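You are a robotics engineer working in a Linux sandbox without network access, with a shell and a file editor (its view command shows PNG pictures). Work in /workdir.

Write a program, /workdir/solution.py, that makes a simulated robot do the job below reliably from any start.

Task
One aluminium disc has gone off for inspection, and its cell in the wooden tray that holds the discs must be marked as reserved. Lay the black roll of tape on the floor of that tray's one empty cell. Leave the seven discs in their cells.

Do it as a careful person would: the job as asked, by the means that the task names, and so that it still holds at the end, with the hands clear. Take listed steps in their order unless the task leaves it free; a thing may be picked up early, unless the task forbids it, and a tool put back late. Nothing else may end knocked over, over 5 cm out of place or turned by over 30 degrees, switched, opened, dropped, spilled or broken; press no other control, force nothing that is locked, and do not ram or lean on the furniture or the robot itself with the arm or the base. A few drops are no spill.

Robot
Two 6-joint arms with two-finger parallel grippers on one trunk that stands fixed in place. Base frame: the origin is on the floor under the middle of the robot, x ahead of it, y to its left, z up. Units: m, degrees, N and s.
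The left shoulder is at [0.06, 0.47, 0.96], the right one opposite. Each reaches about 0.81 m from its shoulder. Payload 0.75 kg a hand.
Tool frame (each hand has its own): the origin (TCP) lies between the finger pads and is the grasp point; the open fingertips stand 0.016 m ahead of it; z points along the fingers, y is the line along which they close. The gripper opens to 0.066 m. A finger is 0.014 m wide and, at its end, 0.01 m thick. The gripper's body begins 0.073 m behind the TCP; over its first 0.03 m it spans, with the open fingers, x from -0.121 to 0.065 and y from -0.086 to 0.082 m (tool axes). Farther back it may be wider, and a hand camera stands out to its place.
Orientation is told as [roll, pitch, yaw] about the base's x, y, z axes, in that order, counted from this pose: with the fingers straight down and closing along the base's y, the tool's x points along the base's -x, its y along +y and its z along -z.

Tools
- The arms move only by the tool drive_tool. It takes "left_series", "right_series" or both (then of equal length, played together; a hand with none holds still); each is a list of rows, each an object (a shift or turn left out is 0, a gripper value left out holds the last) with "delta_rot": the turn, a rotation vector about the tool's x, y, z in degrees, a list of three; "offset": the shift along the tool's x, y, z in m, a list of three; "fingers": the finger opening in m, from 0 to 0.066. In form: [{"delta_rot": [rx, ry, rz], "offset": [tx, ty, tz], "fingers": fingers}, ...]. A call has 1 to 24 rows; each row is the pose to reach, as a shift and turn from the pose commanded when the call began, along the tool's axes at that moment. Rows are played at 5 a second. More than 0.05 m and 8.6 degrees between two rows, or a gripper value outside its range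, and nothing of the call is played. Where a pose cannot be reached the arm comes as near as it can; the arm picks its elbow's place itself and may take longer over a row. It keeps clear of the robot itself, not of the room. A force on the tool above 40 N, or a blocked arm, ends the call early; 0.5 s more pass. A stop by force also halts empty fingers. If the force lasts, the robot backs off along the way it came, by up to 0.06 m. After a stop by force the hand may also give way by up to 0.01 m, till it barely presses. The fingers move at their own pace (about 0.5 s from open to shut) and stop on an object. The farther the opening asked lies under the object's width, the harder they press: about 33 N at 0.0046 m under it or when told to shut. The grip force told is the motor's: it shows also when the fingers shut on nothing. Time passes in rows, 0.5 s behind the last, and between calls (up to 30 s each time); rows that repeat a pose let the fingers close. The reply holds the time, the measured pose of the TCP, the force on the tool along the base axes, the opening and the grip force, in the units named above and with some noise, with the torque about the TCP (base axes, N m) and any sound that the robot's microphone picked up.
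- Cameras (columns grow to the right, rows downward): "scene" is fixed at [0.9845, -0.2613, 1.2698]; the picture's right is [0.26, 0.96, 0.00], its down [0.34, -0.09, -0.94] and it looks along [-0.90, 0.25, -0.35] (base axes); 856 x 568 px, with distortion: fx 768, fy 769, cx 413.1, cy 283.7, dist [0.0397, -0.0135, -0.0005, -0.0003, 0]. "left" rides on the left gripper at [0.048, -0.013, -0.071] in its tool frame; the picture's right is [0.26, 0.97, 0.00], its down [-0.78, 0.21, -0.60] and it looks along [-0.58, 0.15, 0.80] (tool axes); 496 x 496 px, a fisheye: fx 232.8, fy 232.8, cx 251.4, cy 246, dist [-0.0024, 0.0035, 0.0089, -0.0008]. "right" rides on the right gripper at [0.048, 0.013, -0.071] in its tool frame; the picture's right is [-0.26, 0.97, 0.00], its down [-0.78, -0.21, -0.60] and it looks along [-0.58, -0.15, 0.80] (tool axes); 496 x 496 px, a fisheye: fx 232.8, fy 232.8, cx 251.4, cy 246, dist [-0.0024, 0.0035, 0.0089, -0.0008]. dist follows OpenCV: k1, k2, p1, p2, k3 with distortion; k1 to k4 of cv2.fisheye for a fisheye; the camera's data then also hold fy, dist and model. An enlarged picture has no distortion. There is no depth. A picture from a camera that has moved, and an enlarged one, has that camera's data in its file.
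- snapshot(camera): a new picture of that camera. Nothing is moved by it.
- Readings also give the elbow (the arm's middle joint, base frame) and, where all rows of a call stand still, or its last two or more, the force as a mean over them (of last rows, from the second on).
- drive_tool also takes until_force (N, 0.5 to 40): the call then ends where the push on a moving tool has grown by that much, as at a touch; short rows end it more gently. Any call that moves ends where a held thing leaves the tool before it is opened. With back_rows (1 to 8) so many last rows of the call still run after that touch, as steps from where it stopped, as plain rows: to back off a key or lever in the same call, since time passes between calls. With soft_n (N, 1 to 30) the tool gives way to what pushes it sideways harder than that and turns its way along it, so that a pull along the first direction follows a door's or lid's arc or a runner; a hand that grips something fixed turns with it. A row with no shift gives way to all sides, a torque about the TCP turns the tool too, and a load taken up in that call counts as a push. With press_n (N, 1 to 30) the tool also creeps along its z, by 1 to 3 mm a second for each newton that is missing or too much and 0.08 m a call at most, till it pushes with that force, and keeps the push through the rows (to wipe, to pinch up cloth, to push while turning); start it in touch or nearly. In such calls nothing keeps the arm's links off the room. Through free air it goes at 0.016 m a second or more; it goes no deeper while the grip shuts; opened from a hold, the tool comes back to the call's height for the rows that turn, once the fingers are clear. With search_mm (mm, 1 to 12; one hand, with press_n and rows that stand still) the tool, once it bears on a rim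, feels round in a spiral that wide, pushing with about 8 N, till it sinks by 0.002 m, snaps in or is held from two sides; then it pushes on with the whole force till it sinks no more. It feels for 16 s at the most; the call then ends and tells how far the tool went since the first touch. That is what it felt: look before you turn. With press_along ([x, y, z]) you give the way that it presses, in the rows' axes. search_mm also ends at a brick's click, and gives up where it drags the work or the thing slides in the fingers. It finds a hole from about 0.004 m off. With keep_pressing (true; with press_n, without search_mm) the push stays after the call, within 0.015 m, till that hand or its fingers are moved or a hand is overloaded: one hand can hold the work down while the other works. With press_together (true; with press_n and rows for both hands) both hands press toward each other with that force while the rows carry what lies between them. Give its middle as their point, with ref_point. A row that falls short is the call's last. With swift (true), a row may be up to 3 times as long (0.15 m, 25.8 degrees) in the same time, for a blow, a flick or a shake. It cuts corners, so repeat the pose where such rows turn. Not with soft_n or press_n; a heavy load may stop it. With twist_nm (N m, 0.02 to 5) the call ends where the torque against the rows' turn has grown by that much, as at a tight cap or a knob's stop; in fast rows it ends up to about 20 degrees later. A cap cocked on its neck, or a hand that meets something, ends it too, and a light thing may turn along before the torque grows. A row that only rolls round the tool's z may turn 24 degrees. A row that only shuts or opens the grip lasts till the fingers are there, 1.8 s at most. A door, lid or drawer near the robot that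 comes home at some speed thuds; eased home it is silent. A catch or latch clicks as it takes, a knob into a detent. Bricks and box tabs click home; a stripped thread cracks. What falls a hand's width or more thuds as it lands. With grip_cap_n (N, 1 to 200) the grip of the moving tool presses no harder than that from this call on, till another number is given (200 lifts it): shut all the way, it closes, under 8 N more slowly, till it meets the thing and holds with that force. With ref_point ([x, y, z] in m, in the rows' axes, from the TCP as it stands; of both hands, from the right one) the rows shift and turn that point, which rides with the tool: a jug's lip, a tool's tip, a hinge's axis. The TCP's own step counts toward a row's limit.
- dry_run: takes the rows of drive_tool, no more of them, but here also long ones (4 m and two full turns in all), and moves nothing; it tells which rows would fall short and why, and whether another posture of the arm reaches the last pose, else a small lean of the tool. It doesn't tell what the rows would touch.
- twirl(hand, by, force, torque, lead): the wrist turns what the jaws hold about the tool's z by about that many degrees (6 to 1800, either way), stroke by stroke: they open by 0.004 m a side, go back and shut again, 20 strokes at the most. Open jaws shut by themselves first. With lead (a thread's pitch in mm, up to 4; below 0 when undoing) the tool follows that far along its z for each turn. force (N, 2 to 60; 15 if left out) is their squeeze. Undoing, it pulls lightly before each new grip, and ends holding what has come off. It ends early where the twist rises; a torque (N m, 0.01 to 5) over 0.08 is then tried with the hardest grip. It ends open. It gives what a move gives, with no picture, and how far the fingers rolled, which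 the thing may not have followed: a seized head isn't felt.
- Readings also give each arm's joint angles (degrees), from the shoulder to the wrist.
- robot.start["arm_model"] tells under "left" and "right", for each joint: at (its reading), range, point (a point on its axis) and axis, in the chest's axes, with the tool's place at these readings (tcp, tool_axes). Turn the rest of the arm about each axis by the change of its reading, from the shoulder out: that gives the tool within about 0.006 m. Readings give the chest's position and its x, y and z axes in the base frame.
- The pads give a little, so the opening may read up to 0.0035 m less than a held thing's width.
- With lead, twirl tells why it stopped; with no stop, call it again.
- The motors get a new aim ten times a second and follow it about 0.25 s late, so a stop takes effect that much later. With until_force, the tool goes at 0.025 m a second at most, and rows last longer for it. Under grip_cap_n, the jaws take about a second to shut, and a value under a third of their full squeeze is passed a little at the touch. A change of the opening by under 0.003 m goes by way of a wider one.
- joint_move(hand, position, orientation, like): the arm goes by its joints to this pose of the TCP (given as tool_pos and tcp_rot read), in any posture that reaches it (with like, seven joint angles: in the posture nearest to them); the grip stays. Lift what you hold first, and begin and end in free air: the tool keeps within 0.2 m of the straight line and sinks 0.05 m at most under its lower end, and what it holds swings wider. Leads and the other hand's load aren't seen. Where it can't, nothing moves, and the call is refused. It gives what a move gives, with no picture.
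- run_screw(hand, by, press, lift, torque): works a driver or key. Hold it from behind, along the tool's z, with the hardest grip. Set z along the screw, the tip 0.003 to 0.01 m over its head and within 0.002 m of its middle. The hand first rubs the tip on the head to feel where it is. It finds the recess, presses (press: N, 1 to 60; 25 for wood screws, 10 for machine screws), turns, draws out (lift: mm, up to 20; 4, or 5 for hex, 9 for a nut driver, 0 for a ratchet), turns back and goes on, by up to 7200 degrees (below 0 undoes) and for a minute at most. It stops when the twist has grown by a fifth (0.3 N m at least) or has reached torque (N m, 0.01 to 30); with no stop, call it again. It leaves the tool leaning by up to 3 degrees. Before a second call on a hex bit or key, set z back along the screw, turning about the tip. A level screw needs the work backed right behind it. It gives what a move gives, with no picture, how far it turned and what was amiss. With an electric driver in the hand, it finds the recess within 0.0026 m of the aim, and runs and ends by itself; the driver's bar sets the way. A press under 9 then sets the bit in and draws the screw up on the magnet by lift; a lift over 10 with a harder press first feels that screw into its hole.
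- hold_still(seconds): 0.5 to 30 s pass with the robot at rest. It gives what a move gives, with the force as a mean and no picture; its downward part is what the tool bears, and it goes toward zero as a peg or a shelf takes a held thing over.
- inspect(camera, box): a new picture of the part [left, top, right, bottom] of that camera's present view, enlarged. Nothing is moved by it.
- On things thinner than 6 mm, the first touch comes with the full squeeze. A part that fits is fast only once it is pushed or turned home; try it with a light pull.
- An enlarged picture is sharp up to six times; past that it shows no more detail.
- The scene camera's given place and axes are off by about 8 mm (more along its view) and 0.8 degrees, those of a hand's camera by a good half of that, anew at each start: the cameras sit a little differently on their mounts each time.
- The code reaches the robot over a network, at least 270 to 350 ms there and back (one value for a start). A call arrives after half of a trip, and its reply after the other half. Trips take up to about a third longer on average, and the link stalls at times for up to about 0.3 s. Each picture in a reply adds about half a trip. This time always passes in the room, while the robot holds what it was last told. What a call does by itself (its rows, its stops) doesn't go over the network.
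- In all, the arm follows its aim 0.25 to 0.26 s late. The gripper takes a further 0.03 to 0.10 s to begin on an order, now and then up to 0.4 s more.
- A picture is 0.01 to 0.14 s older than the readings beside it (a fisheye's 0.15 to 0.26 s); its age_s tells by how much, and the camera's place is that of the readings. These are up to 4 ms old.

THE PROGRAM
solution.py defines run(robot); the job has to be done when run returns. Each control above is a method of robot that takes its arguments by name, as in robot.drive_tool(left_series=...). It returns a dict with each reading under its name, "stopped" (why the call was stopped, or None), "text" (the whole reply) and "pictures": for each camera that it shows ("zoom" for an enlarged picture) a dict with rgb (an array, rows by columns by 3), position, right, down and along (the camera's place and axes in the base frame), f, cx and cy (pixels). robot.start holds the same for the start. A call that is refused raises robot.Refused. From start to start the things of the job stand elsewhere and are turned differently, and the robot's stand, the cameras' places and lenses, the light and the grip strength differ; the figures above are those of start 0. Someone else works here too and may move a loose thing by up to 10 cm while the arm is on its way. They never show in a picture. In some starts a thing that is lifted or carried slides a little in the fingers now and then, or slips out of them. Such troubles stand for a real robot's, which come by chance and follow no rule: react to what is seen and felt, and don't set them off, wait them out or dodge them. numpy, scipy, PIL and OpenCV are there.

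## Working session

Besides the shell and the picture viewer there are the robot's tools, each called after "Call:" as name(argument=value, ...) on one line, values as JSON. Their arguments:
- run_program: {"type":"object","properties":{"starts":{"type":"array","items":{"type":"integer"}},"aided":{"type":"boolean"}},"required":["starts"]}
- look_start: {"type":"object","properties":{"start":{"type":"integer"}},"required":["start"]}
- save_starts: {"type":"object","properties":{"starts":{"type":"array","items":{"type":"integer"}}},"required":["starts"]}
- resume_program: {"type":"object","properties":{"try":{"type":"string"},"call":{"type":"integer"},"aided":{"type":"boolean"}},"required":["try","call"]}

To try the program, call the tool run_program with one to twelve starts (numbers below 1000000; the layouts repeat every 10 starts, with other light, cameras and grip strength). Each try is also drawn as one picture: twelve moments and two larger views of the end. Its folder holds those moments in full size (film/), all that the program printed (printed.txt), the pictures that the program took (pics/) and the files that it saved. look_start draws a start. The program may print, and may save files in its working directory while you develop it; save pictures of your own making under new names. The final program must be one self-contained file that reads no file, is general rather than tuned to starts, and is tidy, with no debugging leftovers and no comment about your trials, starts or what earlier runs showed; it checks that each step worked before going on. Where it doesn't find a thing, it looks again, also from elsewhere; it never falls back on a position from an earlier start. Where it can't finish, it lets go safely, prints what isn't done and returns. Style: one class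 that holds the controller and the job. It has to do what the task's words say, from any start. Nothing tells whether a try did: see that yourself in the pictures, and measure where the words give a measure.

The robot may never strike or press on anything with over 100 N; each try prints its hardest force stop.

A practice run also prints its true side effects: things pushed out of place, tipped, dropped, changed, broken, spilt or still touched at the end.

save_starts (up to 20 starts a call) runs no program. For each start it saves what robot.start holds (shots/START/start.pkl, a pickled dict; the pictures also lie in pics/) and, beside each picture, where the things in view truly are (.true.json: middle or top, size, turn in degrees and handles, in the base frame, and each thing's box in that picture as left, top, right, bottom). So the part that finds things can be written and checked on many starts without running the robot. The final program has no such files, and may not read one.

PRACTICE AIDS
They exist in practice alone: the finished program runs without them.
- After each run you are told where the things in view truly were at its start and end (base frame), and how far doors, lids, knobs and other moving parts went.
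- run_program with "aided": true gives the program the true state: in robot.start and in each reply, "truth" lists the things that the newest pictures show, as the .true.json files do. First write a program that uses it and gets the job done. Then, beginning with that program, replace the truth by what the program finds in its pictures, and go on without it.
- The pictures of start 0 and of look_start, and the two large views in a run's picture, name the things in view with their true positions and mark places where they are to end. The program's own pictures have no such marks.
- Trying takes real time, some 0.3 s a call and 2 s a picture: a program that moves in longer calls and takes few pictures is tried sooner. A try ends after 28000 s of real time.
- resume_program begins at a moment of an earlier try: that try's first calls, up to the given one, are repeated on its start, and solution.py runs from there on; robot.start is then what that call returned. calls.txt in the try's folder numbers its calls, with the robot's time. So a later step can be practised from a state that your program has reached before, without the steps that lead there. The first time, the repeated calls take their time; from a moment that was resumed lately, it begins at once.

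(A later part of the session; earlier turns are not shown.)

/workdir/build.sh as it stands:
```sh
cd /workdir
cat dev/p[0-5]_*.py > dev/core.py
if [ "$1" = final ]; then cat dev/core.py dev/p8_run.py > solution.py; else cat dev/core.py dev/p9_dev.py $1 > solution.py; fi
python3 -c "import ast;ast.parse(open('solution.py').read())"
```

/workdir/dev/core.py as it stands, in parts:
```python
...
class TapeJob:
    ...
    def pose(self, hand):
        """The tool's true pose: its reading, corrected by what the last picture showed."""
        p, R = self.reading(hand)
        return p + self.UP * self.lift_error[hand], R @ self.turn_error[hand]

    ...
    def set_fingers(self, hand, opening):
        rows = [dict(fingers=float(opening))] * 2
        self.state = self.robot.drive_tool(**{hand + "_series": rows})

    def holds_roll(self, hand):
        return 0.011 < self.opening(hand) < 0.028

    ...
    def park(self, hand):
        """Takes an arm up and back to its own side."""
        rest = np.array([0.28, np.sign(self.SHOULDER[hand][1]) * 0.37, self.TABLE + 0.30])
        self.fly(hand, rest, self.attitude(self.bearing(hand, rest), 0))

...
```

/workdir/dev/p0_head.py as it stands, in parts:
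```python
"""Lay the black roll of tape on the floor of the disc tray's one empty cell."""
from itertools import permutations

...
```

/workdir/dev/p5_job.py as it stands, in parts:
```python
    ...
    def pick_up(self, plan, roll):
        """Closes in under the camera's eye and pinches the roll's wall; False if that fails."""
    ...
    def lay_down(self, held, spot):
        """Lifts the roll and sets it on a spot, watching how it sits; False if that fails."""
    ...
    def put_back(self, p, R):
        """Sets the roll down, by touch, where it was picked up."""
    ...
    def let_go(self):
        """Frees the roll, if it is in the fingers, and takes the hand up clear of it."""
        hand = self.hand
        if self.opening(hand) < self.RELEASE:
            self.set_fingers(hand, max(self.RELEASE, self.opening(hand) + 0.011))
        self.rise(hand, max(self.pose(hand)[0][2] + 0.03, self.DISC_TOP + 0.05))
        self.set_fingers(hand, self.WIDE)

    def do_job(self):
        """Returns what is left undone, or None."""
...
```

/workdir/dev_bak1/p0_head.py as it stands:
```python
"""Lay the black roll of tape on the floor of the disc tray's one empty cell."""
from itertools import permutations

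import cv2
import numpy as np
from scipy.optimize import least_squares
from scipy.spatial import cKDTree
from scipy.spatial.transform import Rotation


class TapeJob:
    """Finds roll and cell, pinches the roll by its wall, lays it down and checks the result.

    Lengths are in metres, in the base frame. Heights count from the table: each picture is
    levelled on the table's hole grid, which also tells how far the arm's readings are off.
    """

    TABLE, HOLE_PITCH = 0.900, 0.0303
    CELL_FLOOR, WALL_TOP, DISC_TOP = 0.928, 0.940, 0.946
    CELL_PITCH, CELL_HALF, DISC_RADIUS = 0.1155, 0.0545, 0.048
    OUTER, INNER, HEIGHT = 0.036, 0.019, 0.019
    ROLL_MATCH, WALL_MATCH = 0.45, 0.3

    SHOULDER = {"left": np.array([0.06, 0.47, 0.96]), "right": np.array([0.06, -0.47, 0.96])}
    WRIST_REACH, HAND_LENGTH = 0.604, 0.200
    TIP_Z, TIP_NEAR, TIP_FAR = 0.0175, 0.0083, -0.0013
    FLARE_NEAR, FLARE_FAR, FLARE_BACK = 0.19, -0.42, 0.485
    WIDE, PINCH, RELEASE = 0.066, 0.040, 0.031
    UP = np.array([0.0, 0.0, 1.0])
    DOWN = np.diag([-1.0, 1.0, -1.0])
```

```bash
cd /workdir && cat dev/p5_job.py dev/p8_run.py dev/p9_dev.py
```

```text
    # ------------------------------------------------------------------ the job

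    def __init__(self, robot):
        self.robot, self.state = robot, robot.start
        self.lens_p, self.lens_R = {}, {}
        for hand in self.SHOULDER:
            view, (p, R) = self.make_view(robot.start["pictures"][hand]), self.reading(hand)
            self.lens_p[hand], self.lens_R[hand] = R.T @ (view["p"] - p), R.T @ view["R"]
        self.lens_shift = {hand: np.zeros(3) for hand in self.SHOULDER}
        self.lens_score = {hand: 0.0 for hand in self.SHOULDER}
        self.open_views = {hand: [] for hand in self.SHOULDER}
        self.turn_error = {hand: np.eye(3) for hand in self.SHOULDER}
        self.lift_error = {hand: 0.0 for hand in self.SHOULDER}
        self.grid_direction, self.scene_pose = None, {}
        self.hand = self.cell = self.obstacles = self.last_seen = self.scene_discs = None

    def first_sight(self):
        """Finds the cell, and if it can the roll, roughly."""
        scene = self.look_at_scene()
        self.cell = self.find_cell(scene, [0.55, 0], 0.7)
        holes = self.fit_hole_grid(scene, self.cell["p"] if self.cell else [0.5, 0])
        if holes and holes["count"] >= 20:
            self.grid_direction = holes["direction"]
            self.scene_pose = dict(R=holes["tilt"] @ scene["R"],
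                                   p=np.r_[scene["p"][:2], self.TABLE + holes["height"]])
            scene.update(self.scene_pose)
            self.cell = self.find_cell(scene, [0.55, 0], 0.7)
        if self.cell is None:
            cells = (self.find_cell(view, place, 0.4) for view, place in self.sweep())
            self.cell = next(filter(None, cells), None)
        if self.cell:
            roll = self.find_roll(scene, self.cell["p"], 0.4)
            self.last_seen = roll["p"] if roll else None

    def survey_cell(self):
        """Looks at the cell from the working hand. A new place counts once it is seen twice."""
        rival = None
        for swing in (0, 25, -25, 0):
            view = self.view_from((rival or self.cell)["p"], 0.24, swing)
            cell = self.find_cell(view, self.cell["p"], 0.4)
            if cell and any(np.linalg.norm(cell["p"] - known["p"]) < 0.04
                            for known in (self.cell, rival) if known):
                self.cell = cell
                break
            rival = cell or rival
        return view

    def roll_hints(self, survey):
        """Places where the roll may be, each costlier to come by than the one before."""
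        roll = self.find_roll(survey, self.cell["p"], 0.3)
        if roll:
            yield roll["p"]
        if self.last_seen is not None:
            yield self.last_seen
        roll = self.find_roll(self.look_at_scene(), self.cell["p"], 0.45)
        if roll:
            yield roll["p"]
        yield self.cell["p"]
        for view, place in self.sweep():
            roll = self.find_roll(view, place, 0.35)
            if roll:
                yield roll["p"]

    def locate_roll(self, survey):
        """The roll's pose from a picture taken close over it, and that picture."""
        for place in self.roll_hints(survey):
            if np.linalg.norm(place - self.SHOULDER[self.hand]) > 0.76:
                self.take_hand(self.nearest_hand(place))
            for swing in (0, 25, -25):
                view = self.view_from(place, 0.2, swing)
                roll = self.find_roll(view, place, 0.22)
                if roll and np.linalg.norm(roll["p"] - place) < 0.05:
                    self.last_seen = roll["p"]
                    return roll, view
                place = roll["p"] if roll else place
        return None, None

    def lies_in_cell(self, roll):
        return (roll["level"] and roll["p"][2] > self.CELL_FLOOR
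                and self.cell_offset(roll) < self.CELL_HALF - self.OUTER)

    def pick_up(self, plan, roll):
        """Closes in under the camera's eye and pinches the roll's wall; False if that fails."""
        hand = self.hand
        self.set_fingers(hand, self.PINCH)
        p, R = self.tool_for(plan["held"], roll["p"], roll["n"], plan["heading"])
        hover = p + roll["n"] * 0.06
        if not self.travel(hand, hover, R, max(hover[2], self.DISC_TOP + 0.06)):
            return False
        for above, axis in ((0.06, self.UP), (0.03, roll["n"])):
            if self.lower(hand, p + roll["n"] * above, R, axis) > 0.02:
                return False
            seen = self.fit_roll(self.look(hand), roll["p"], roll["n"], roll["level"])
            if seen["score"] < self.TRACK_MATCH or np.linalg.norm(seen["p"] - roll["p"]) > 0.012:
                return False
            roll = seen
            p, R = self.tool_for(plan["held"], roll["p"], roll["n"], plan["heading"])
        if self.lower(hand, p, R, roll["n"]) > 0.006:
            return False
        self.set_fingers(hand, 0)
        return self.holds_roll(hand)

    def see_hold(self, held):
        """How the roll sits in the fingers now; None if it is gone or has slid too far."""
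        if not self.holds_roll(self.hand):
            return None
        seen = self.fit_hold(self.tool_view(self.look(self.hand), self.hand), held)
        return seen if seen["score"] > self.TRACK_MATCH else None

    def carry_height(self, held):
        """The tool's height at which the roll, held so, passes over walls and discs."""
        R = self.pose(self.hand)[1]
        lowest = (self.circle(held, self.OUTER) - held["n"] * self.HEIGHT / 2) @ R[2]
        return self.CARRY - lowest.min()

    def tray_has_moved(self):
        """Whether none of the discs that the scene camera saw before is in its place."""
        if not len(self.scene_discs):
            return False
        discs = self.find_discs(self.look_at_scene(), self.cell["p"], 0.3)
        return not (np.linalg.norm(discs[:, None] - self.scene_discs, axis=2) < 0.01).any()

    def lay_down(self, held, spot):
        """Lifts the roll and sets it on a spot, watching how it sits; False if that fails."""
        hand = self.hand
        self.rise(hand, max(self.carry_height(held), self.pose(hand)[0][2] + 0.02))
        held = self.see_hold(held)
        for _ in range(4):
            way = held and self.plan_laying(hand, held, spot, (0, -4, 4, -8, 8, -14, 14, -22, 22))
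            if not way:
                break
            p, R = self.laying_pose(held, spot, way)
            height = max(p[2] + self.CARRY - spot[2], self.carry_height(held))
            if not self.travel(hand, p, R, height) or self.tray_has_moved():
                break
            self.last_seen = spot
            self.lower(hand, p + self.UP * (self.HOVER - spot[2]), R, self.UP)
            before, held = held, self.see_hold(held)
            if held and np.linalg.norm(held["p"] - before["p"]) < 0.005 and held["n"] @ before["n"] > 0.99:
                return self.lower(hand, p - 0.002 * self.UP, R, self.UP) < 0.009
        return False

    def put_back(self, p, R):
        """Sets the roll down, by touch, where it was picked up."""
        hand = self.hand
        if np.linalg.norm((self.pose(hand)[0] - p)[:2]) > 0.02:
            self.travel(hand, p, R, self.CARRY + 0.07)
        here = self.pose(hand)[0]
        self.last_seen = np.r_[here[:2], self.TABLE]
        self.lower(hand, np.r_[here[:2], p[2]], R, self.UP)

    def let_go(self):
        """Frees the roll, if it is in the fingers, and takes the hand up clear of it."""
        hand = self.hand
        if self.opening(hand) < self.RELEASE:
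            self.set_fingers(hand, max(self.RELEASE, self.opening(hand) + 0.011))
        self.rise(hand, max(self.pose(hand)[0][2] + 0.03, self.DISC_TOP + 0.05))
        self.set_fingers(hand, self.WIDE)

    def do_job(self):
        """Returns what is left undone, or None."""
        self.first_sight()
        if self.cell is None:
            return "the tray's empty cell was not found"
        places = [self.cell["p"]] + ([] if self.last_seen is None else [self.last_seen])
        self.take_hand(self.nearest_hand(*places))
        for attempts_left in range(10, -1, -1):
            survey = self.survey_cell()
            scene = self.look_at_scene()
            self.scene_discs = self.find_discs(scene, self.cell["p"], 0.3)
            roll, view = self.locate_roll(survey)
            if roll is None:
                return "the roll of tape was not found"
            if self.lies_in_cell(roll):
                return None
            self.map_obstacles([scene, survey, view])
            plan = self.choose_plan(roll, [survey, view])
            if plan is None or not attempts_left:
                break
            if plan["hand"] != self.hand:
                self.take_hand(plan["hand"])
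                continue
            if self.pick_up(plan, roll):
                origin = self.pose(self.hand)
                if not self.lay_down(plan["held"], plan["spot"]) and self.holds_roll(self.hand):
                    self.put_back(*origin)
            self.let_go()
        return "the roll of tape could not be laid in the empty cell"

    def run(self):
        undone = self.do_job()
        if self.hand:
            self.park(self.hand)
        print(f"Not done: {undone}." if undone else "Done: the roll lies in the empty cell.")


def run(robot):
    TapeJob(robot).run()


import pickle, time
np.set_printoptions(suppress=True, precision=3, linewidth=170, legacy='1.25')
class Dev(TapeJob):
    n = 0
    def __init__(self, robot):
        self.truth = {}
        self.note(robot.start)
        outer = self
        class R:
            start = robot.start; Refused = robot.Refused
            def __getattr__(s, name):
                def call(**kw):
                    rep = getattr(robot, name)(**kw); outer.note(rep); outer.calls += 1; return rep
                return call
        self.calls = 0
        super().__init__(R())
    def note(self, rep):
        for t in rep.get('truth') or []:
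            if 'name' in t: self.truth[t['name']] = t
    def true(self, what):
        t = self.truth.get('insulating tape roll' if what == 'tape' else 'disc tray cell 1')
        return np.array(t.get('centre', t.get('top'))) if t else np.full(3, np.nan)
    def look(self, hand):
        v = super().look(hand)
        d = {k: x for k, x in v.items() if k not in ('light', 'yellow', 'clear')}
        d.update(clear8=(v['clear'] > .5), hand=hand, opening=self.opening(hand), lens=(self.lens_p[hand] + self.lens_shift[hand], self.lens_R[hand]), truth=dict(self.truth), cell=self.cell)
        pickle.dump(d, open(f'v{self.n:02d}.pkl', 'wb'))
        t = self.truth.get('insulating tape roll', {})
        print(f'LOOK v{self.n:02d} #{self.calls}', hand, v['levelled'], 'tool', v['tool'][0], 'E', Rotation.from_matrix(self.turn_error[hand]).as_rotvec(degrees=True).round(1), 'dz', round(self.lift_error[hand] * 1000, 1), 'lens', (self.lens_shift[hand] * 1000).round(1), round(float(self.lens_score[hand]), 2), 'TAPE', t.get('centre'), t.get('tilt'))
        self.n += 1
        return v
    def drive(self, hand, p, R, *a, **kw):
        p0 = self.pose(hand)[0]
        s = super().drive(hand, p, R, *a, **kw)
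        q, A = self.pose(hand)
        print(f'  drive #{self.calls}', hand[0], self.state['time_s'], 'by', ((p - p0) * 1000).round(0), 'err', ((q - p) * 1000).round(1), round(np.degrees(Rotation.from_matrix(A.T @ R).magnitude()), 1), 'F', self.state[hand + '_contact_force'], 'w', self.opening(hand), s or '')
        return s
    def E(self, r, what='tape'):
        return None if not r else ((r['p'] - self.true(what)) * 1000).round(1)
    def find_roll(self, view, *a):
        r = super().find_roll(view, *a)
        print('FIND roll', view['model'], r and (r['p'], 'err', self.E(r), 'sc', round(float(r['score']), 2), r['level'], r['n']))
        return r
    def find_cell(self, view, *a):
        r = super().find_cell(view, *a)
        print('FIND cell', view['model'], r and (r['p'], 'err', self.E(r, 'cell'), 'sc', round(float(r['score']), 2), len(r['places'])))
        return r
    def fit_roll(self, view, *a):
        r = super().fit_roll(view, *a)
        import sys
        if sys._getframe(1).f_code.co_name in ('pick_up', 'see_hold'): print('TRACK', self.E(r) if r['p'][2] > .5 else 'inhand', round(float(r['score']), 2))
        return r
    def tray_has_moved(self):
        r = super().tray_has_moved(); print('TRAYMOVED', r, len(self.scene_discs)); return r
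    def put_back(self, *a):
        print('PUTBACK'); super().put_back(*a)
    def see_hold(self, held):
        h = super().see_hold(held)
        p, R = self.pose(self.hand)
        if h is None: print('HOLD None', self.opening(self.hand)); return h
        print('HOLD', (h['p'] * 1000).round(1), 'was', (held['p'] * 1000).round(1), 'lean', np.degrees(np.arctan2(-h['n'][0], -h['n'][2])).round(1), 'side', np.degrees(np.arcsin(h['n'][1])).round(1), 'sc', round(float(h.get('score', 0)), 2), 'err', self.E(dict(p=p + R @ h['p'])), 'tilt', np.degrees(np.arccos((R @ h['n'])[2])).round(1))
        return h
    def choose_plan(self, roll, views):
        t = time.process_time(); p = super().choose_plan(roll, views)
        pickle.dump(dict(obs=self.obstacles.data, plan=p, roll=roll, cell=self.cell), open(f'plan{self.n:02d}.pkl', 'wb'))
        print('PLAN', p and (p['hand'], 'sc', round(float(p['score']), 2), 'lean', np.degrees(np.arctan2(-p['held']['n'][0], -p['held']['n'][2])).round(), 'side', np.sign(p['held']['p'][1]), 'swing', round(p['heading'] - self.bearing(p['hand'], roll['p'])), p['spot']), 'cpu', round(time.process_time() - t, 1))
        return p
    def plan_laying(self, hand, held, spot, *a):
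        w = super().plan_laying(hand, held, spot, *a)
        if a: print('WAY', w and (round(float(w['score']), 2), 'swing', round(w['heading'] - self.bearing(hand, spot)), 'extra', w['extra_lean'], w['shift'] * 1000))
        return w
    def lower(self, *a):
        r = super().lower(*a); print('LOWER left', round(r * 1000, 1)); return r
    def pick_up(self, *a):
        r = super().pick_up(*a); print('PICK', r, self.opening(self.hand)); return r
    def lay_down(self, *a):
        r = super().lay_down(*a); print('LAY', r, self.opening(self.hand)); return r
    def lies_in_cell(self, roll):
        r = super().lies_in_cell(roll); print('INCELL', r, ((roll['p'] - self.cell['p']) @ self.turn([0, 0, self.cell['yaw']]) * 1000).round(1)); return r

def run(robot):
    import io, contextlib
    with open('log.txt', 'w', buffering=1) as f, contextlib.redirect_stdout(f):
        Dev(robot).run()
    L = open('log.txt').read().splitlines()
    print(' | '.join(l[:60] for l in L if l.split()[0] in ('PLAN', 'PICK', 'LAY', 'PUTBACK', 'Done:', 'Not')))
```

```bash
cd /workdir && python3 - <<'EOF'
import re
s=open('dev/p5_job.py').read()
s=s.replace('''        self.hand = self.cell = self.obstacles = self.last_seen = self.scene_discs = None
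''','''        self.hand = self.cell = self.obstacles = self.last_seen = self.scene_discs = None
        self.grasp_pose = None
''')
s=s.replace('''    def put_back(self, p, R):
        """Sets the roll down, by touch, where it was picked up."""
        hand = self.hand
''','''    def put_back(self):
        """Sets the roll down, by touch, where it was picked up."""
        hand, (p, R) = self.hand, self.grasp_pose
''')
s=s.replace('''        self.set_fingers(hand, 0)
        return self.holds_roll(hand)
''','''        self.grasp_pose = self.pose(hand)
        self.set_fingers(hand, 0)
        return self.holds_roll(hand)
''')
s=s.replace('''            if self.pick_up(plan, roll):
                origin = self.pose(self.hand)
                if not self.lay_down(plan["held"], plan["spot"]) and self.holds_roll(self.hand):
                    self.put_back(*origin)
            self.let_go()
''','''            laid = self.pick_up(plan, roll) and self.lay_down(plan["held"], plan["spot"])
            if not laid and self.holds_roll(self.hand):
                self.put_back()
            self.let_go()
''')
s=s.replace('''        undone = self.do_job()
        if self.hand:
            self.park(self.hand)
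''','''        try:
            undone = self.do_job()
        except self.robot.Refused as refusal:
            undone = f"the roll isn't laid, as the robot refused a call ({refusal})"
        with suppress(self.robot.Refused):
            if self.hand and self.holds_roll(self.hand):
                self.put_back()
                self.let_go()
            if self.hand:
                self.park(self.hand)
''')
open('dev/p5_job.py','w').write(s)
s=open('dev/p0_head.py').read()
s=s.replace('from itertools import permutations','from contextlib import suppress\nfrom itertools import permutations')
open('dev/p0_head.py','w').write(s)
EOF
sh build.sh && echo ok
```

```text
ok
```

Call:
run_program(starts=[20,26,27,29,21,24], aided=true)

```text
start 20: the program ran to its end; ended at 137 s after 80 calls; force stops 0; side effects: none; picture: runs/010_start20/film.png
truly, at the start (base frame, m): insulating tape roll middle [0.355, -0.042, 0.909], turned 111.0 degrees; disc tray cell 1 top [0.471, -0.139, 0.928], turned -45.0 degrees; aluminium disc middle [0.554, -0.222, 0.937], turned -45.0 degrees; plywood disc middle [0.511, 0.115, 0.912], turned -45.0 degrees; aluminium disc middle [0.552, -0.057, 0.937], turned -5.0 degrees; aluminium disc middle [0.636, -0.141, 0.937], turned -5.0 degrees; aluminium disc middle [0.634, 0.024, 0.937], turned 35.0 degrees; plywood box middle [0.621, 0.218, 0.975], turned -45.0 degrees; disc tray middle [0.635, -0.058, 0.92], turned -45.0 degrees; aluminium disc middle [0.717, -0.059, 0.937], turned 35.0 degrees
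truly, at the end (base frame, m): insulating tape roll middle [0.471, -0.141, 0.937], turned 53.0 degrees; disc tray cell 1 top [0.471, -0.139, 0.928], turned -45.0 degrees; aluminium disc middle [0.554, -0.222, 0.937], turned -45.0 degrees; plywood box middle [0.621, 0.218, 0.975], turned -45.0 degrees
PLAN ('right', 'sc', 0.97, 'lean', -0.0, 'side', -1.0, 'swin | PICK False 0.0399 | PLAN ('right', 'sc', 0.91, 'lean', 15.0, 'side', -1.0, 'swin | PICK True 0.0183 | LAY True 0.0183 | Done: the roll lies in the empty cell.

start 26: the program ran to its end; ended at 113 s after 67 calls; force stops 0; side effects: none; picture: runs/010_start26/film.png
truly, at the start (base frame, m): insulating tape roll middle [0.477, -0.218, 0.909], turned 128.0 degrees; disc tray cell 1 top [0.566, -0.114, 0.928], turned -45.0 degrees; aluminium disc middle [0.65, -0.197, 0.937], turned -45.0 degrees; plywood disc middle [0.607, 0.14, 0.912], turned -45.0 degrees; aluminium disc middle [0.648, -0.032, 0.937], turned -5.0 degrees; aluminium disc middle [0.731, -0.116, 0.937], turned -5.0 degrees
truly, at the end (base frame, m): insulating tape roll middle [0.567, -0.115, 0.937], turned 97.0 degrees; disc tray cell 1 top [0.566, -0.114, 0.928], turned -45.0 degrees
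PLAN ('right', 'sc', 0.88, 'lean', 25.0, 'side', 1.0, 'swing | PICK True 0.0184 | LAY True 0.0181 | Done: the roll lies in the empty cell.

start 27: the program ran to its end; ended at 157 s after 98 calls; force stops 0; side effects: none; picture: runs/010_start27/film.png
truly, at the start (base frame, m): insulating tape roll middle [0.426, -0.005, 0.909], turned -45.0 degrees; disc tray cell 1 top [0.559, -0.121, 0.928], turned -45.0 degrees; plywood disc middle [0.6, 0.133, 0.912], turned -45.0 degrees; aluminium disc middle [0.641, -0.04, 0.937], turned -5.0 degrees; aluminium disc middle [0.643, -0.204, 0.937], turned -45.0 degrees
truly, at the end (base frame, m): insulating tape roll middle [0.559, -0.127, 0.937], turned -50.0 degrees; disc tray cell 1 top [0.559, -0.121, 0.928], turned -45.0 degrees
PLAN ('right', 'sc', 0.91, 'lean', 15.0, 'side', 1.0, 'swing | PICK False 0.0401 | PLAN ('right', 'sc', 0.84, 'lean', 30.0, 'side', 1.0, 'swing | PICK True 0.0191 | LAY True 0.019 | Done: the roll lies in the empty cell.

start 29: the program ran to its end; ended at 167 s after 107 calls; force stops 0; side effects: none; picture: runs/010_start29/film.png
truly, at the start (base frame, m): insulating tape roll middle [0.327, 0.239, 0.909], turned -58.0 degrees; disc tray cell 1 top [0.481, 0.253, 0.928], turned 0.0 degrees; aluminium disc middle [0.481, 0.483, 0.937], turned 80.0 degrees; plywood disc middle [0.33, 0.461, 0.912], turned 0.0 degrees; plywood box middle [0.335, 0.611, 0.975], turned 0.0 degrees; aluminium disc middle [0.481, 0.368, 0.937], turned 40.0 degrees; aluminium disc middle [0.481, 0.598, 0.937], turned 120.0 degrees; disc tray middle [0.54, 0.426, 0.92], turned 0.0 degrees; aluminium disc middle [0.599, 0.483, 0.937], turned 80.0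 degrees; aluminium disc middle [0.599, 0.368, 0.937], turned 40.0 degrees; aluminium disc middle [0.599, 0.598, 0.937], turned 120.0 degrees; aluminium disc middle [0.599, 0.253, 0.937], turned 0.0 degrees
truly, at the end (base frame, m): insulating tape roll middle [0.483, 0.25, 0.937], turned -89.0 degrees; disc tray cell 1 top [0.481, 0.253, 0.928], turned 0.0 degrees; plywood disc middle [0.33, 0.461, 0.912], turned 0.0 degrees; aluminium disc middle [0.481, 0.368, 0.937], turned 40.0 degrees; plywood box middle [0.335, 0.611, 0.975], turned 0.0 degrees; aluminium disc middle [0.481, 0.483, 0.937], turned 80.0 degrees; disc tray middle [0.54, 0.426, 0.92], turned 0.0 degrees; aluminium disc middle [0.481, 0.598, 0.937], turned 120.0 degrees; aluminium disc middle [0.599, 0.368, 0.937], turned 40.0 degrees; aluminium disc middle [0.599, 0.253, 0.937], turned 0.0 degrees; aluminium disc middle [0.599, 0.483, 0.937], turned 80.0 degrees
PLAN ('left', 'sc', 0.94, 'lean', 10.0, 'side', 1.0, 'swing' | PICK True 0.0177 | LAY False 0.0001 | PLAN ('left', 'sc', 0.98, 'lean', -0.0, 'side', 1.0, 'swing' | PICK True 0.0167 | LAY True 0.0166 | Done: the roll lies in the empty cell.

start 21: the program ran to its end; ended at 117 s after 75 calls; force stops 0; side effects: none; picture: runs/010_start21/film.png
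truly, at the start (base frame, m): insulating tape roll middle [0.399, 0.071, 0.909], turned -53.0 degrees; disc tray cell 1 top [0.555, -0.054, 0.928], turned -45.0 degrees; aluminium disc middle [0.639, -0.138, 0.937], turned -45.0 degrees; plywood disc middle [0.595, 0.199, 0.912], turned -45.0 degrees; aluminium disc middle [0.636, 0.027, 0.937], turned -5.0 degrees
truly, at the end (base frame, m): insulating tape roll middle [0.555, -0.058, 0.937], turned -92.0 degrees; disc tray cell 1 top [0.555, -0.054, 0.928], turned -45.0 degrees
PLAN ('right', 'sc', 0.86, 'lean', 30.0, 'side', 1.0, 'swing | PICK True 0.0185 | LAY True 0.0184 | Done: the roll lies in the empty cell.

start 24: the program ran to its end; ended at 255 s after 152 calls; force stops 1, the hardest at 40 N; side effects: none; picture: runs/010_start24/film.png
truly, at the start (base frame, m): insulating tape roll middle [0.482, 0.055, 0.909], turned 98.0 degrees; disc tray cell 1 top [0.544, -0.066, 0.928], turned -45.0 degrees; plywood disc middle [0.584, 0.188, 0.912], turned -45.0 degrees; aluminium disc middle [0.625, 0.016, 0.937], turned -5.0 degrees; aluminium disc middle [0.627, -0.149, 0.937], turned -45.0 degrees; plywood box middle [0.694, 0.291, 0.975], turned -45.0 degrees; aluminium disc middle [0.706, 0.097, 0.937], turned 35.0 degrees
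truly, at the end (base frame, m): insulating tape roll middle [0.54, -0.072, 0.937], turned 100.0 degrees; disc tray cell 1 top [0.544, -0.066, 0.928], turned -45.0 degrees
PLAN ('right', 'sc', 0.77, 'lean', 40.0, 'side', 1.0, 'swing | PICK False 0.0401 | PLAN ('left', 'sc', 0.57, 'lean', 50.0, 'side', -1.0, 'swing | PLAN ('left', 'sc', 0.56, 'lean', 50.0, 'side', -1.0, 'swing | PICK True 0.0199 | LAY False 0.0201 | PUTBACK | PLAN ('left', 'sc', 0.57, 'lean', 50.0, 'side', -1.0, 'swing | PICK True 0.0206 | LAY True 0.0197 | Done: the roll lies in the empty cell.
```

```bash
cd /workdir && cut -c1-230 runs/010_start24/log.txt
```

```text
FIND cell radial (array([ 0.539, -0.061,  0.928]), 'err', array([-5.2,  5. ,  0. ]), 'sc', 1.0, 3)
FIND cell radial (array([ 0.552, -0.059,  0.928]), 'err', array([7.7, 7.1, 0. ]), 'sc', 1.0, 3)
FIND roll radial (array([0.49 , 0.064, 0.909]), 'err', array([7.6, 8.5, 0.5]), 'sc', 0.8, True, array([0., 0., 1.]))
  drive #2 l 6.1 by [-34. 205. 109.] err [ 4.6 -1.8 -7.5] 1.0 F [-0.7, -2.1, -10.0] w 0.066 
  drive #3 r 9.4 by [250.  11.   5.] err [-3.8 -1.2  2.7] 0.6 F [-16.2, -12.3, -7.7] w 0.0661 
LOOK v00 #4 right True tool [ 0.512 -0.106  1.098] E [ 2.  -0.2  0.3] dz -0.1 lens [-4.4 -1.6 -4.6] 0.56 TAPE [0.482, 0.055, 0.909] 0
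FIND cell fisheye (array([ 0.543, -0.072,  0.928]), 'err', array([-1. , -6.2,  0. ]), 'sc', 1.0, 6)
FIND roll fisheye (array([0.483, 0.052, 0.909]), 'err', array([ 1.2, -2.7,  0.5]), 'sc', 0.82, True, array([0., 0., 1.]))
  drive #6 r 14.8 by [-41. 124. -54.] err [ 5.  -1.9 -0.1] 0.8 F [-18.9, -20.8, -10.2] w 0.0661 
LOOK v01 #7 right True tool [0.475 0.016 1.043] E [ 2.1 -0.5  0.3] dz -0.9 lens [-4.5 -1.6 -4.2] 0.67 TAPE [0.482, 0.055, 0.909] 0
FIND roll fisheye (array([0.484, 0.052, 0.909]), 'err', array([ 1.9, -3.2,  0.5]), 'sc', 0.75, True, array([0., 0., 1.]))
INCELL False [129.4 -46.  -18.5]
PLAN ('right', 'sc', 0.77, 'lean', 40.0, 'side', 1.0, 'swing', -45, array([ 0.543, -0.072,  0.928])) cpu 2.8
  drive #9 r 24.7 by [0. 1. 0.] err [-0.5  2.2 -0.3] 0.3 F [-14.9, -26.5, -8.9] w 0.0401 
  drive #10 r 26.5 by [  8.   7. -15.] err [-5.1 -3.3  4.9] 0.4 F [0.0, 0.4, 5.0] w 0.0401 
  drive #11 r 28.2 by [  5.   3. -12.] err [-1.2 -0.5 -2.4] 0.1 F [-6.1, -7.3, 2.1] w 0.0401 
  drive #12 r 29.6 by [ 0.  0. -9.] err [  0.9   0.9 -10.3] 0.8 F [9.0, 15.7, 6.8] w 0.0401 
  drive #13 r 31.1 by [ 0.  0. -5.] err [ 0.7 -0.3 -4.4] 0.4 F [11.4, 19.3, 7.3] w 0.0401 
  drive #14 r 32.5 by [ 0.  0. -5.] err [ 0.2  0.6 -1.3] 0.1 F [13.2, 21.7, 5.7] w 0.0401 
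LOWER left -0.5
LOOK v02 #15 right True tool [0.483 0.028 0.988] E [ 1.  -2.2  0.8] dz 2.6 lens [-4.5 -1.6 -4.2] 0.67 TAPE [0.482, 0.055, 0.909] 0
TRACK [ 2.  -4.   0.5] 0.71
  drive #16 r 34.8 by [ 0.  0. -8.] err [ 0.  -0.4 -4.5] 0.4 F [16.1, 24.8, 5.0] w 0.0401 
  drive #17 r 36.3 by [ 0.  0. -5.] err [-0.2 -0.5 -2.9] 0.3 F [17.4, 28.4, 3.8] w 0.0401 
  drive #18 r 37.7 by [ 0.  0. -5.] err [ 0.1  0.5 -0.3] 0.1 F [16.2, 27.4, 3.7] w 0.0401 
  drive #19 r 39.2 by [ 0.  0. -5.] err [0.2 0.  2.4] 0.1 F [14.8, 25.4, 3.0] w 0.0401 
  drive #20 r 40.4 by [ 0.  0. -4.] err [0.2 0.2 2.2] 0.3 F [14.4, 24.2, 3.2] w 0.0401 
  drive #21 r 41.7 by [ 0.  0. -3.] err [ 0.2 -0.1 -0.9] 0.1 F [15.0, 25.3, 3.5] w 0.0401 
LOWER left -1.7
LOOK v03 #22 right True tool [0.484 0.027 0.953] E [ 0.8 -2.4  0.6] dz 2.8 lens [-4.5 -1.6 -4.2] 0.67 TAPE [0.515, 0.109, 0.909] 0
TRACK [-40.7 -57.5   0.5] 0.11
PICK False 0.0401
  drive #23 r 44.2 by [ 0.  0. 43.] err [-0.3 -2.1  6.5] 0.8 F [-9.6, -18.7, -7.8] w 0.0401 
  drive #25 r 47.7 by [ 0.  0. 13.] err [-1.4 -0.9 10.5] 0.8 F [-15.7, -23.6, -7.0] w 0.0663 
  drive #26 r 50.1 by [  35. -133.   73.] err [  2.4   4.2 -23.8] 2.1 F [1.8, 2.2, -6.7] w 0.0663 
  drive #27 r 51.4 by [-2. -4. 24.] err [-0.  -0.9 -0.6] 0.3 F [-1.3, -0.2, -9.2] w 0.0663 
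LOOK v04 #28 right True tool [ 0.517 -0.11   1.097] E [ 2.2 -0.4  0.8] dz 0.1 lens [-4.5 -1.7 -4. ] 0.72 TAPE [0.515, 0.109, 0.909] 0
FIND cell fisheye (array([ 0.544, -0.072,  0.928]), 'err', array([-0.1, -5.7,  0. ]), 'sc', 1.0, 7)
FIND roll fisheye (array([0.518, 0.106, 0.909]), 'err', array([ 2.5, -3.2,  0.5]), 'sc', 0.71, True, array([0., 0., 1.]))
  drive #30 r 57.0 by [-26. 163. -60.] err [-4.2 -3.7 26.4] 2.1 F [-12.3, -14.1, -3.8] w 0.0663 
  drive #31 r 58.2 by [  4.   4. -26.] err [-1.1  2.4  0.1] 0.4 F [-20.4, -22.4, -7.8] w 0.0663 
LOOK v05 #32 right True tool [0.49  0.056 1.035] E [ 1.7 -0.4 -0.1] dz -0.7 lens [-4.5 -1.7 -3.8] 0.74 TAPE [0.515, 0.109, 0.909] 0
FIND roll fisheye (array([0.518, 0.104, 0.909]), 'err', array([ 2.7, -4.7,  0.5]), 'sc', 0.67, True, array([0., 0., 1.]))
INCELL False [ 142.8 -106.1  -18.5]
PLAN ('left', 'sc', 0.57, 'lean', 50.0, 'side', -1.0, 'swing', 15, array([ 0.544, -0.072,  0.928])) cpu 3.2
  drive #33 r 68.5 by [-210. -426.  165.] err [ 5.8 -1.4 -7.9] 0.9 F [1.6, 1.8, -7.0] w 0.0663 
  drive #34 l 72.5 by [ 215. -368. -117.] err [-4.1  2.9 -0.3] 0.9 F [-15.9, 18.1, -8.3] w 0.066 
LOOK v06 #35 left True tool [0.493 0.005 1.082] E [ 0.6  0.1 -3.4] dz 1.1 lens [ 0.7 -1.2 -2.9] 0.57 TAPE [0.515, 0.109, 0.909] 0
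FIND cell fisheye (array([ 0.543, -0.067,  0.928]), 'err', array([-1.1, -0.6,  0. ]), 'sc', 1.0, 7)
FIND roll fisheye None
  drive #37 l 77.7 by [ 25. 118. -35.] err [  2.1  -6.5 -15. ] 0.8 F [18.5, -15.9, 3.9] w 0.066 
LOOK v07 #38 left True tool [0.52  0.116 1.031] E [ 0.3 -0.3 -3.3] dz 0.9 lens [ 0.7 -1.2 -2.9] 0.7 TAPE [0.515, 0.109, 0.909] 0
FIND roll fisheye (array([0.517, 0.11 , 0.909]), 'err', array([1.9, 0.5, 0.5]), 'sc', 0.71, True, array([0., 0., 1.]))
INCELL False [ 143.7 -105.1  -18.5]
PLAN ('left', 'sc', 0.56, 'lean', 50.0, 'side', -1.0, 'swing', 30, array([ 0.543, -0.067,  0.928])) cpu 2.8
  drive #40 l 87.3 by [-1. 17.  0.] err [ 3.5  0.6 -0.1] 0.2 F [13.3, -12.8, 1.7] w 0.0399 
  drive #41 l 89.0 by [ -3.  -1. -12.] err [-0.2  2.   0.6] 0.2 F [12.7, -14.6, 2.0] w 0.0399 
  drive #42 l 90.4 by [ 0.  0. -9.] err [-0.5  0.2  5.5] 0.5 F [10.8, -10.9, 2.9] w 0.0399 
  drive #43 l 91.8 by [ 0.  0. -8.] err [ 0.6 -1.   7.6] 0.8 F [6.6, -6.7, 4.2] w 0.0399 
  drive #44 l 93.3 by [ 0.  0. -8.] err [-1.   0.6  2.7] 0.3 F [4.6, -5.0, 4.7] w 0.0399 
  drive #45 l 94.7 by [ 0.  0. -7.] err [ 0.  -0.3  4.4] 0.5 F [1.8, -2.6, 5.7] w 0.0399 
  drive #46 l 96.2 by [ 0.  0. -6.] err [-0.1  0.3  0.3] 0.1 F [1.6, -2.3, 7.1] w 0.0399 
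  drive #47 l 97.6 by [ 0.  0. -5.] err [ 0.  -0.1 -0.7] 0.1 F [1.5, -3.1, 6.2] w 0.0399 
  drive #48 l 99.1 by [ 0.  0. -5.] err [ 0.3 -0.3  0.9] 0.1 F [1.6, -3.3, 7.2] w 0.0399 
  drive #49 l 100.3 by [ 0.  0. -5.] err [-0.1 -0.3 -0.2] 0.2 F [1.6, -3.0, 5.6] w 0.0399 
  drive #50 l 101.6 by [ 0.  0. -4.] err [0.1 0.7 0.5] 0.3 F [1.6, -2.6, 6.5] w 0.0399 
LOWER left 0.5
LOOK v08 #51 left True tool [0.517 0.136 0.984] E [ 0.9 -0.1 -3.6] dz 1.5 lens [ 0.7 -1.2 -2.9] 0.7 TAPE [0.515, 0.109, 0.909] 0
TRACK [0.8 1.  0.5] 0.62
  drive #52 l 103.9 by [ 0.  0. -8.] err [-0.4 -0.4  0.3] 0.1 F [2.1, -3.1, 6.2] w 0.0399 
  drive #53 l 105.4 by [ 0.  0. -6.] err [-0.4  0.9  0.2] 0.1 F [1.3, -2.2, 6.4] w 0.0399 
  drive #54 l 106.6 by [ 0.  0. -5.] err [ 0.6 -0.9  0. ] 0.0 F [2.5, -3.0, 5.8] w 0.0399 
  drive #55 l 107.8 by [ 0.  0. -5.] err [ 0.2 -0.1 -0.4] 0.1 F [1.5, -3.1, 6.5] w 0.0399 
  drive #56 l 109.1 by [ 0.  0. -5.] err [-0.9  0.8  0.3] 0.1 F [1.6, -3.5, 5.8] w 0.0399 
  drive #57 l 110.3 by [ 0.  0. -3.] err [ 0.5 -0.5 -2.1] 0.2 F [1.7, -3.2, 4.4] w 0.0399 
LOWER left -2.3
LOOK v09 #58 left True tool [0.517 0.136 0.951] E [ 0.9  0.  -3.5] dz 1.5 lens [ 0.7 -1.2 -2.9] 0.7 TAPE [0.515, 0.109, 0.909] 0
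TRACK [0.7 1.3 0.5] 0.54
  drive #59 l 112.6 by [ 0.  0. -7.] err [ 0.9 -0.8  0.8] 0.1 F [1.6, -2.7, 6.2] w 0.0399 
  drive #60 l 114.0 by [ 0.  0. -5.] err [-0.4  0.6  0.1] 0.2 F [1.7, -3.5, 5.6] w 0.0399 
  drive #61 l 115.2 by [ 0.  0. -5.] err [-0.4  0.8  0.1] 0.1 F [3.1, -3.5, 5.1] w 0.0399 
  drive #62 l 116.5 by [ 0.  0. -5.] err [-0.1 -0.3  0.4] 0.1 F [1.9, -2.6, 5.8] w 0.0399 
  drive #63 l 117.7 by [ 0.  0. -5.] err [ 0.5 -0.5 -0.3] 0.1 F [1.2, -1.0, 5.6] w 0.0399 
  drive #64 l 119.0 by [ 0.  0. -3.] err [-0.2  0.1  0.2] 0.2 F [2.8, -3.1, 5.2] w 0.0399 
LOWER left -1.4
PICK True 0.0199
  drive #66 l 123.3 by [ 0.  0. 71.] err [ -2.7   1.  -27.4] 2.7 F [-0.7, 1.7, -10.3] w 0.0201 
  drive #67 l 125.1 by [ 3. -1. 27.] err [-0.2 -1.   1.5] 0.3 F [2.7, -4.4, -8.1] w 0.0201 
LOOK v10 #68 left True tool [0.516 0.135 0.993] E [ 0.9 -0.1 -3.6] dz 1.5 lens [ 0.7 -1.2 -2.9] 0.7 TAPE [0.516, 0.108, 0.983] 1
HOLD None 0.0201
LAY False 0.0201
PUTBACK
  drive #69 l 128.3 by [  0.   0. -18.] err [ 3.2 -1.6 21.3] 2.2 F [4.1, -6.3, 4.8] w 0.0201 
  drive #70 l 130.2 by [ -3.   2. -19.] err [1.2 1.3 4.5] 0.5 F [1.4, -3.6, 5.6] w 0.02 
  drive #71 l 132.0 by [  0.   0. -15.] err [-2.3  0.  -1.2] 0.4 F [-2.1, 1.6, 2.6] w 0.02 
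  drive #72 l 133.6 by [  0.   0. -11.] err [ 1.4 -0.3  0.9] 0.4 F [2.2, -3.2, 5.9] w 0.02 
  drive #73 l 135.1 by [ 0.  0. -9.] err [-0.4  0.7  0.1] 0.1 F [1.1, -2.9, 6.6] w 0.02 
  drive #74 l 136.5 by [ 0.  0. -6.] err [-0.1 -0.2  0. ] 0.1 F [1.6, -3.6, 5.0] w 0.02 
  drive #75 l 137.8 by [ 0.  0. -5.] err [ 0.1  0.1 -0.3] 0.0 F [0.9, -3.8, 6.2] w 0.02 
  drive #76 l 139.0 by [ 0.  0. -5.] err [-0.5  1.   0.2] 0.1 F [1.0, -2.6, 4.2] w 0.02 
  drive #77 l 140.5 by [ 1. -3. -5.] err [-0.2  2.7 -2. ] 0.4 F [-3.6, 3.0, 3.5] w 0.02 
  drive #78 l 141.7 by [ 0. -3. -3.] err [0.1 0.5 0.3] 0.1 F [-10.3, 11.7, 4.5] w 0.02 
LOWER left -0.5
  drive #80 l 145.0 by [ 0.  0. 76.] err [ -0.3  -1.1 -22.4] 2.0 F [0.2, 1.1, -9.0] w 0.0306 
  drive #81 l 146.5 by [ 0.  1. 22.] err [-1.1 -0.1  1.9] 0.2 F [3.9, -1.6, -6.7] w 0.0306 
  drive #83 l 149.1 by [ 0.  0. 17.] err [ 0.3 -0.9 -1.9] 0.2 F [-0.4, 1.0, -9.0] w 0.0659 
  drive #84 l 151.8 by [ -19. -126.   67.] err [-2.   3.3 22.6] 1.9 F [-17.0, 17.1, -10.9] w 0.0659 
  drive #85 l 153.0 by [  2.  -3. -23.] err [-0.2 -1.6  4.7] 0.6 F [3.7, -3.3, 7.7] w 0.0659 
LOOK v11 #86 left True tool [0.496 0.005 1.086] E [ 0.7  0.1 -3.4] dz 1.4 lens [ 0.7 -1.2 -3. ] 0.73 TAPE [0.515, 0.109, 0.909] 0
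FIND cell fisheye (array([ 0.543, -0.066,  0.928]), 'err', array([-0.5,  0.1,  0. ]), 'sc', 1.0, 7)
FIND roll fisheye None
  drive #88 l 158.6 by [ 29. 140. -48.] err [-2.5 -1.1 -3.1] 0.5 F [-13.5, 8.6, -5.2] w 0.0659 
LOOK v12 #89 left True tool [0.523 0.145 1.034] E [ 0.3 -0.1 -3.4] dz 0.2 lens [ 0.7 -1.2 -2.9] 0.76 TAPE [0.515, 0.109, 0.909] 0
FIND roll fisheye (array([0.516, 0.109, 0.909]), 'err', array([0.9, 0.4, 0.5]), 'sc', 0.7, True, array([0., 0., 1.]))
INCELL False [ 144.7 -102.8  -18.5]
PLAN ('left', 'sc', 0.57, 'lean', 50.0, 'side', -1.0, 'swing', 15, array([ 0.543, -0.066,  0.928])) cpu 2.9
  drive #91 l 167.8 by [  1. -13.   0.] err [  4.8  -0.9 -15.2] 1.9 F [14.3, -10.9, 1.0] w 0.0397 
  drive #92 l 169.3 by [-5.  1. -8.] err [1.1 1.1 0.1] 0.3 F [16.0, -12.7, 1.1] w 0.0397 
  drive #93 l 170.7 by [ 0.  0. -6.] err [-0.7 -0.1  3.6] 0.4 F [12.4, -11.3, 1.7] w 0.0397 
  drive #94 l 172.2 by [ 0.  0. -6.] err [-0.8 -0.3  3.4] 0.3 F [10.4, -8.6, 2.9] w 0.0397 
  drive #95 l 173.6 by [ 0.  0. -5.] err [ 0.1 -0.4  4. ] 0.5 F [8.4, -6.8, 3.2] w 0.0397 
  drive #96 l 174.9 by [ 0.  0. -5.] err [ 0.4 -0.5  5. ] 0.4 F [5.7, -5.1, 4.3] w 0.0397 
  drive #97 l 176.1 by [ 0.  0. -5.] err [-0.2  0.5  2.8] 0.3 F [4.9, -3.8, 6.9] w 0.0397 
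  drive #98 l 177.3 by [ 0.  0. -5.] err [-0.8  0.3  1.9] 0.2 F [1.8, -2.9, 6.2] w 0.0397 
  drive #99 l 178.6 by [ 0.  0. -5.] err [0.4 0.1 1.4] 0.2 F [1.1, -1.9, 6.5] w 0.0397 
  drive #100 l 179.8 by [ 0.  0. -5.] err [ 0.4 -0.6  0.5] 0.1 F [2.0, -1.5, 6.1] w 0.0397 
  drive #101 l 181.1 by [ 0.  0. -5.] err [ 0.6 -0.8 -0.7] 0.2 F [1.7, -3.2, 5.9] w 0.0397 
LOWER left 0.2
LOOK v13 #102 left True tool [0.524 0.133 0.984] E [ 0.9 -0.2 -3.5] dz 1.3 lens [ 0.7 -1.2 -2.9] 0.76 TAPE [0.515, 0.109, 0.909] 0
TRACK [0.9 1.1 0.5] 0.66
  drive #103 l 183.4 by [ 0.  0. -8.] err [-0.7  0.7  0.1] 0.1 F [2.4, -3.0, 7.0] w 0.0397 
  drive #104 l 184.8 by [ 0.  0. -6.] err [-0.3  0.5 -1. ] 0.2 F [1.0, -0.4, 6.1] w 0.0397 
  drive #105 l 186.1 by [ 0.  0. -5.] err [ 0.4 -0.3  0.8] 0.1 F [2.2, -1.6, 5.6] w 0.0397 
  drive #106 l 187.3 by [ 0.  0. -5.] err [ 0.  -0.3 -0.7] 0.0 F [1.8, -2.1, 5.5] w 0.0397 
  drive #107 l 188.6 by [ 0.  0. -5.] err [ 0.3 -0.7  0.2] 0.1 F [1.6, -2.6, 6.3] w 0.0397 
  drive #108 l 189.8 by [ 0.  0. -3.] err [ 0.3 -0.1  0.4] 0.1 F [2.0, -3.6, 5.2] w 0.0397 
LOWER left -0.6
LOOK v14 #109 left True tool [0.524 0.132 0.953] E [ 0.9 -0.1 -3.4] dz 1.2 lens [ 0.7 -1.2 -2.9] 0.76 TAPE [0.515, 0.109, 0.909] 0
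TRACK [0.8 1.3 0.5] 0.6
  drive #110 l 192.1 by [ 0.  0. -7.] err [0.1 0.3 0.8] 0.1 F [1.9, -3.3, 5.5] w 0.0397 
  drive #111 l 193.6 by [ 0.  0. -6.] err [-0.2  0.1 -1.4] 0.1 F [1.9, -3.1, 4.4] w 0.0397 
  drive #112 l 194.8 by [ 0.  0. -5.] err [-0.4  0.6  0.6] 0.1 F [0.9, -2.2, 5.2] w 0.0397 
  drive #113 l 196.0 by [ 0.  0. -5.] err [-0.3  0.   0.3] 0.1 F [1.3, -3.1, 5.5] w 0.0397 
  drive #114 l 197.3 by [ 0.  0. -5.] err [ 0.3 -0.4  1. ] 0.1 F [0.9, -2.9, 5.1] w 0.0397 
  drive #115 l 198.5 by [ 0.  0. -3.] err [ 0.4 -0.4 -1.4] 0.0 F [1.1, -2.3, 5.2] w 0.0397 
LOWER left -1.8
PICK True 0.0206
  drive #117 l 202.8 by [ 0.  0. 70.] err [ -3.6   1.7 -28.8] 2.8 F [0.1, 0.6, -9.0] w 0.0196 
  drive #118 l 204.6 by [ 4. -2. 29.] err [-0.5  0.6  1.8] 0.3 F [-0.9, 0.9, -10.7] w 0.0196 
LOOK v15 #119 left True tool [0.523 0.133 0.993] E [ 0.9 -0.2 -3.5] dz 1.1 lens [ 0.7 -1.2 -2.9] 0.76 TAPE [0.518, 0.106, 0.981] 4
HOLD [  5.3 -25.4  13.7] was [  9.2 -24.5  11.4] lean 46.3 side -1.6 sc 0.69 err [ 1.2  0.8 -0. ] tilt 4.1
WAY (0.91, 'swing', 15, 'extra', 0.0, array([-2.175, -3.357,  0.   ]))
  drive #120 l 207.5 by [  3. -22.   0.] err [-0.8  1.4 22. ] 2.2 F [-12.2, 13.3, -3.8] w 0.0196 
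  drive #121 l 208.9 by [  3. -22.   0.] err [ 0.5  0.1 -0.3] 0.4 F [-12.8, 13.9, -4.7] w 0.0196 
  drive #122 l 210.3 by [  3. -22.   0.] err [ 0.1 -1.3 -0.3] 0.4 F [-13.5, 15.9, -5.6] w 0.0196 
  drive #123 l 211.8 by [  3. -22.   0.] err [ 0.3  0.8 -0.3] 0.3 F [-14.3, 16.4, -4.2] w 0.0195 
  drive #124 l 213.2 by [  3. -22.   0.] err [0.5 0.3 0. ] 0.2 F [-16.2, 18.9, -6.3] w 0.0195 
  drive #125 l 214.7 by [  3. -22.   0.] err [ 0.5 -0.6  0.3] 0.1 F [-17.7, 21.3, -6.0] w 0.0195 
  drive #126 l 216.1 by [  3. -22.   0.] err [ 1.2 -1.  -1.1] 0.2 F [-20.6, 24.3, -8.8] w 0.0195 
  drive #127 l 217.6 by [  2. -21.   0.] err [-0.7  1.5  0.4] 0.1 F [-21.3, 26.9, -8.4] w 0.0195 
TRAYMOVED False 3
  drive #129 l 219.7 by [ 2. -3. -9.] err [ 0.7 -1.   1. ] 0.1 F [-20.4, 24.5, -7.0] w 0.0195 
  drive #130 l 221.1 by [ 0.  0. -7.] err [ -0.5  -0.6 -12.7] 1.0 F [15.2, -18.2, 5.6] w 0.0195 
  drive #131 l 222.3 by [ 0.  0. -5.] err [ 0.5 -0.5  2.7] 0.1 F [14.6, -15.8, 4.6] w 0.0195 
  drive #132 l 223.6 by [ 0.  0. -5.] err [ 0.4 -0.9  1.9] 0.2 F [12.9, -15.0, 4.8] w 0.0195 
  drive #133 l 225.1 by [-1.  3. -3.] err [ -1.4  -0.2 -21.6] 1.8 F [-15.9, 19.6, -6.2] w 0.0195 stopped in row 2 (left hand): the force on the tool passed its limit at 40 N (the readings are from after the stop); the commanded po
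LOWER left -21.6
LOOK v16 #134 left True tool [ 0.549 -0.044  0.957] E [ 0.6 -0.1 -3.4] dz 1.3 lens [ 0.7 -1.2 -2.9] 0.76 TAPE [0.538, -0.069, 0.943] 2
HOLD [  4.  -25.   11.7] was [  5.3 -25.4  13.7] lean 41.4 side -3.3 sc 0.58 err [1.4 0.6 2.8] tilt 3.4
  drive #135 l 227.8 by [ 0.  0. -5.] err [ 2.1 -1.6 -0.7] 0.2 F [19.3, -24.5, 6.4] w 0.0197 
  drive #136 l 229.0 by [ 0.  0. -3.] err [-0.1  0.1  3.1] 0.4 F [18.1, -22.7, 6.6] w 0.0197 
  drive #137 l 230.3 by [ 0.  0. -3.] err [0.1 0.  3. ] 0.2 F [18.3, -21.2, 6.7] w 0.0197 
  drive #138 l 231.5 by [ 0.  0. -3.] err [ 0.1 -0.1  3.1] 0.3 F [16.6, -21.0, 9.6] w 0.0197 
  drive #139 l 232.7 by [ 0.  0. -3.] err [ 0.3 -0.4  3.1] 0.4 F [15.8, -20.7, 11.0] w 0.0197 
LOWER left 3.1
LAY True 0.0197
  drive #141 l 235.8 by [ 0.  0. 47.] err [-1.2  2.1 -5.7] 0.9 F [-18.0, 22.4, -7.6] w 0.0306 
  drive #142 l 237.1 by [ 1. -2.  6.] err [ 0.2 -1.1  4.7] 0.6 F [-8.5, 10.7, -0.8] w 0.0306 
  drive #144 l 239.8 by [ 0.  0. 14.] err [-0.5  0.6 -0. ] 0.1 F [-20.5, 26.1, -8.7] w 0.0658 
  drive #145 l 241.7 by [-54.  54.  66.] err [  0.2  -5.2 -22.7] 1.3 F [16.9, -20.0, 4.5] w 0.0658 
  drive #146 l 242.9 by [-0.  5. 23.] err [ 1.   1.3 -6.2] 1.0 F [6.6, -6.6, -2.4] w 0.0658 
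LOOK v17 #147 left True tool [0.498 0.009 1.075] E [ 0.6  0.1 -3.4] dz 0.9 lens [ 0.7 -1.2 -2.9] 0.76 TAPE [0.54, -0.072, 0.937] 0
FIND cell fisheye (array([ 0.544, -0.066,  0.928]), 'err', array([-0.4, -0.3,  0. ]), 'sc', 0.59, 7)
FIND roll fisheye (array([ 0.54 , -0.071,  0.938]), 'err', array([0.3, 0.6, 0.5]), 'sc', 0.81, True, array([0., 0., 1.]))
  drive #149 l 247.1 by [ 15. -28. -12.] err [ 1.3  6.9 30. ] 2.6 F [-20.0, 20.9, -12.4] w 0.0658 
  drive #150 l 248.5 by [ -1.  -7. -30.] err [-0.7 -0.6  5.1] 0.4 F [1.5, -0.3, 5.5] w 0.0658 
LOOK v18 #151 left True tool [ 0.512 -0.019  1.069] E [ 0.6  0.2 -3.4] dz 2.3 lens [ 0.7 -1.2 -2.9] 0.76 TAPE [0.54, -0.072, 0.937] 0
FIND roll fisheye (array([ 0.541, -0.072,  0.938]), 'err', array([0.8, 0.4, 0.5]), 'sc', 0.81, True, array([0., 0., 1.]))
INCELL True [-1.8  5.7  9.5]
  drive #152 l 254.8 by [-231.  390.  131.] err [ 1.2 -4.7 -5.1] 0.7 F [9.3, -5.9, 9.2] w 0.0658 
Done: the roll lies in the empty cell.
```

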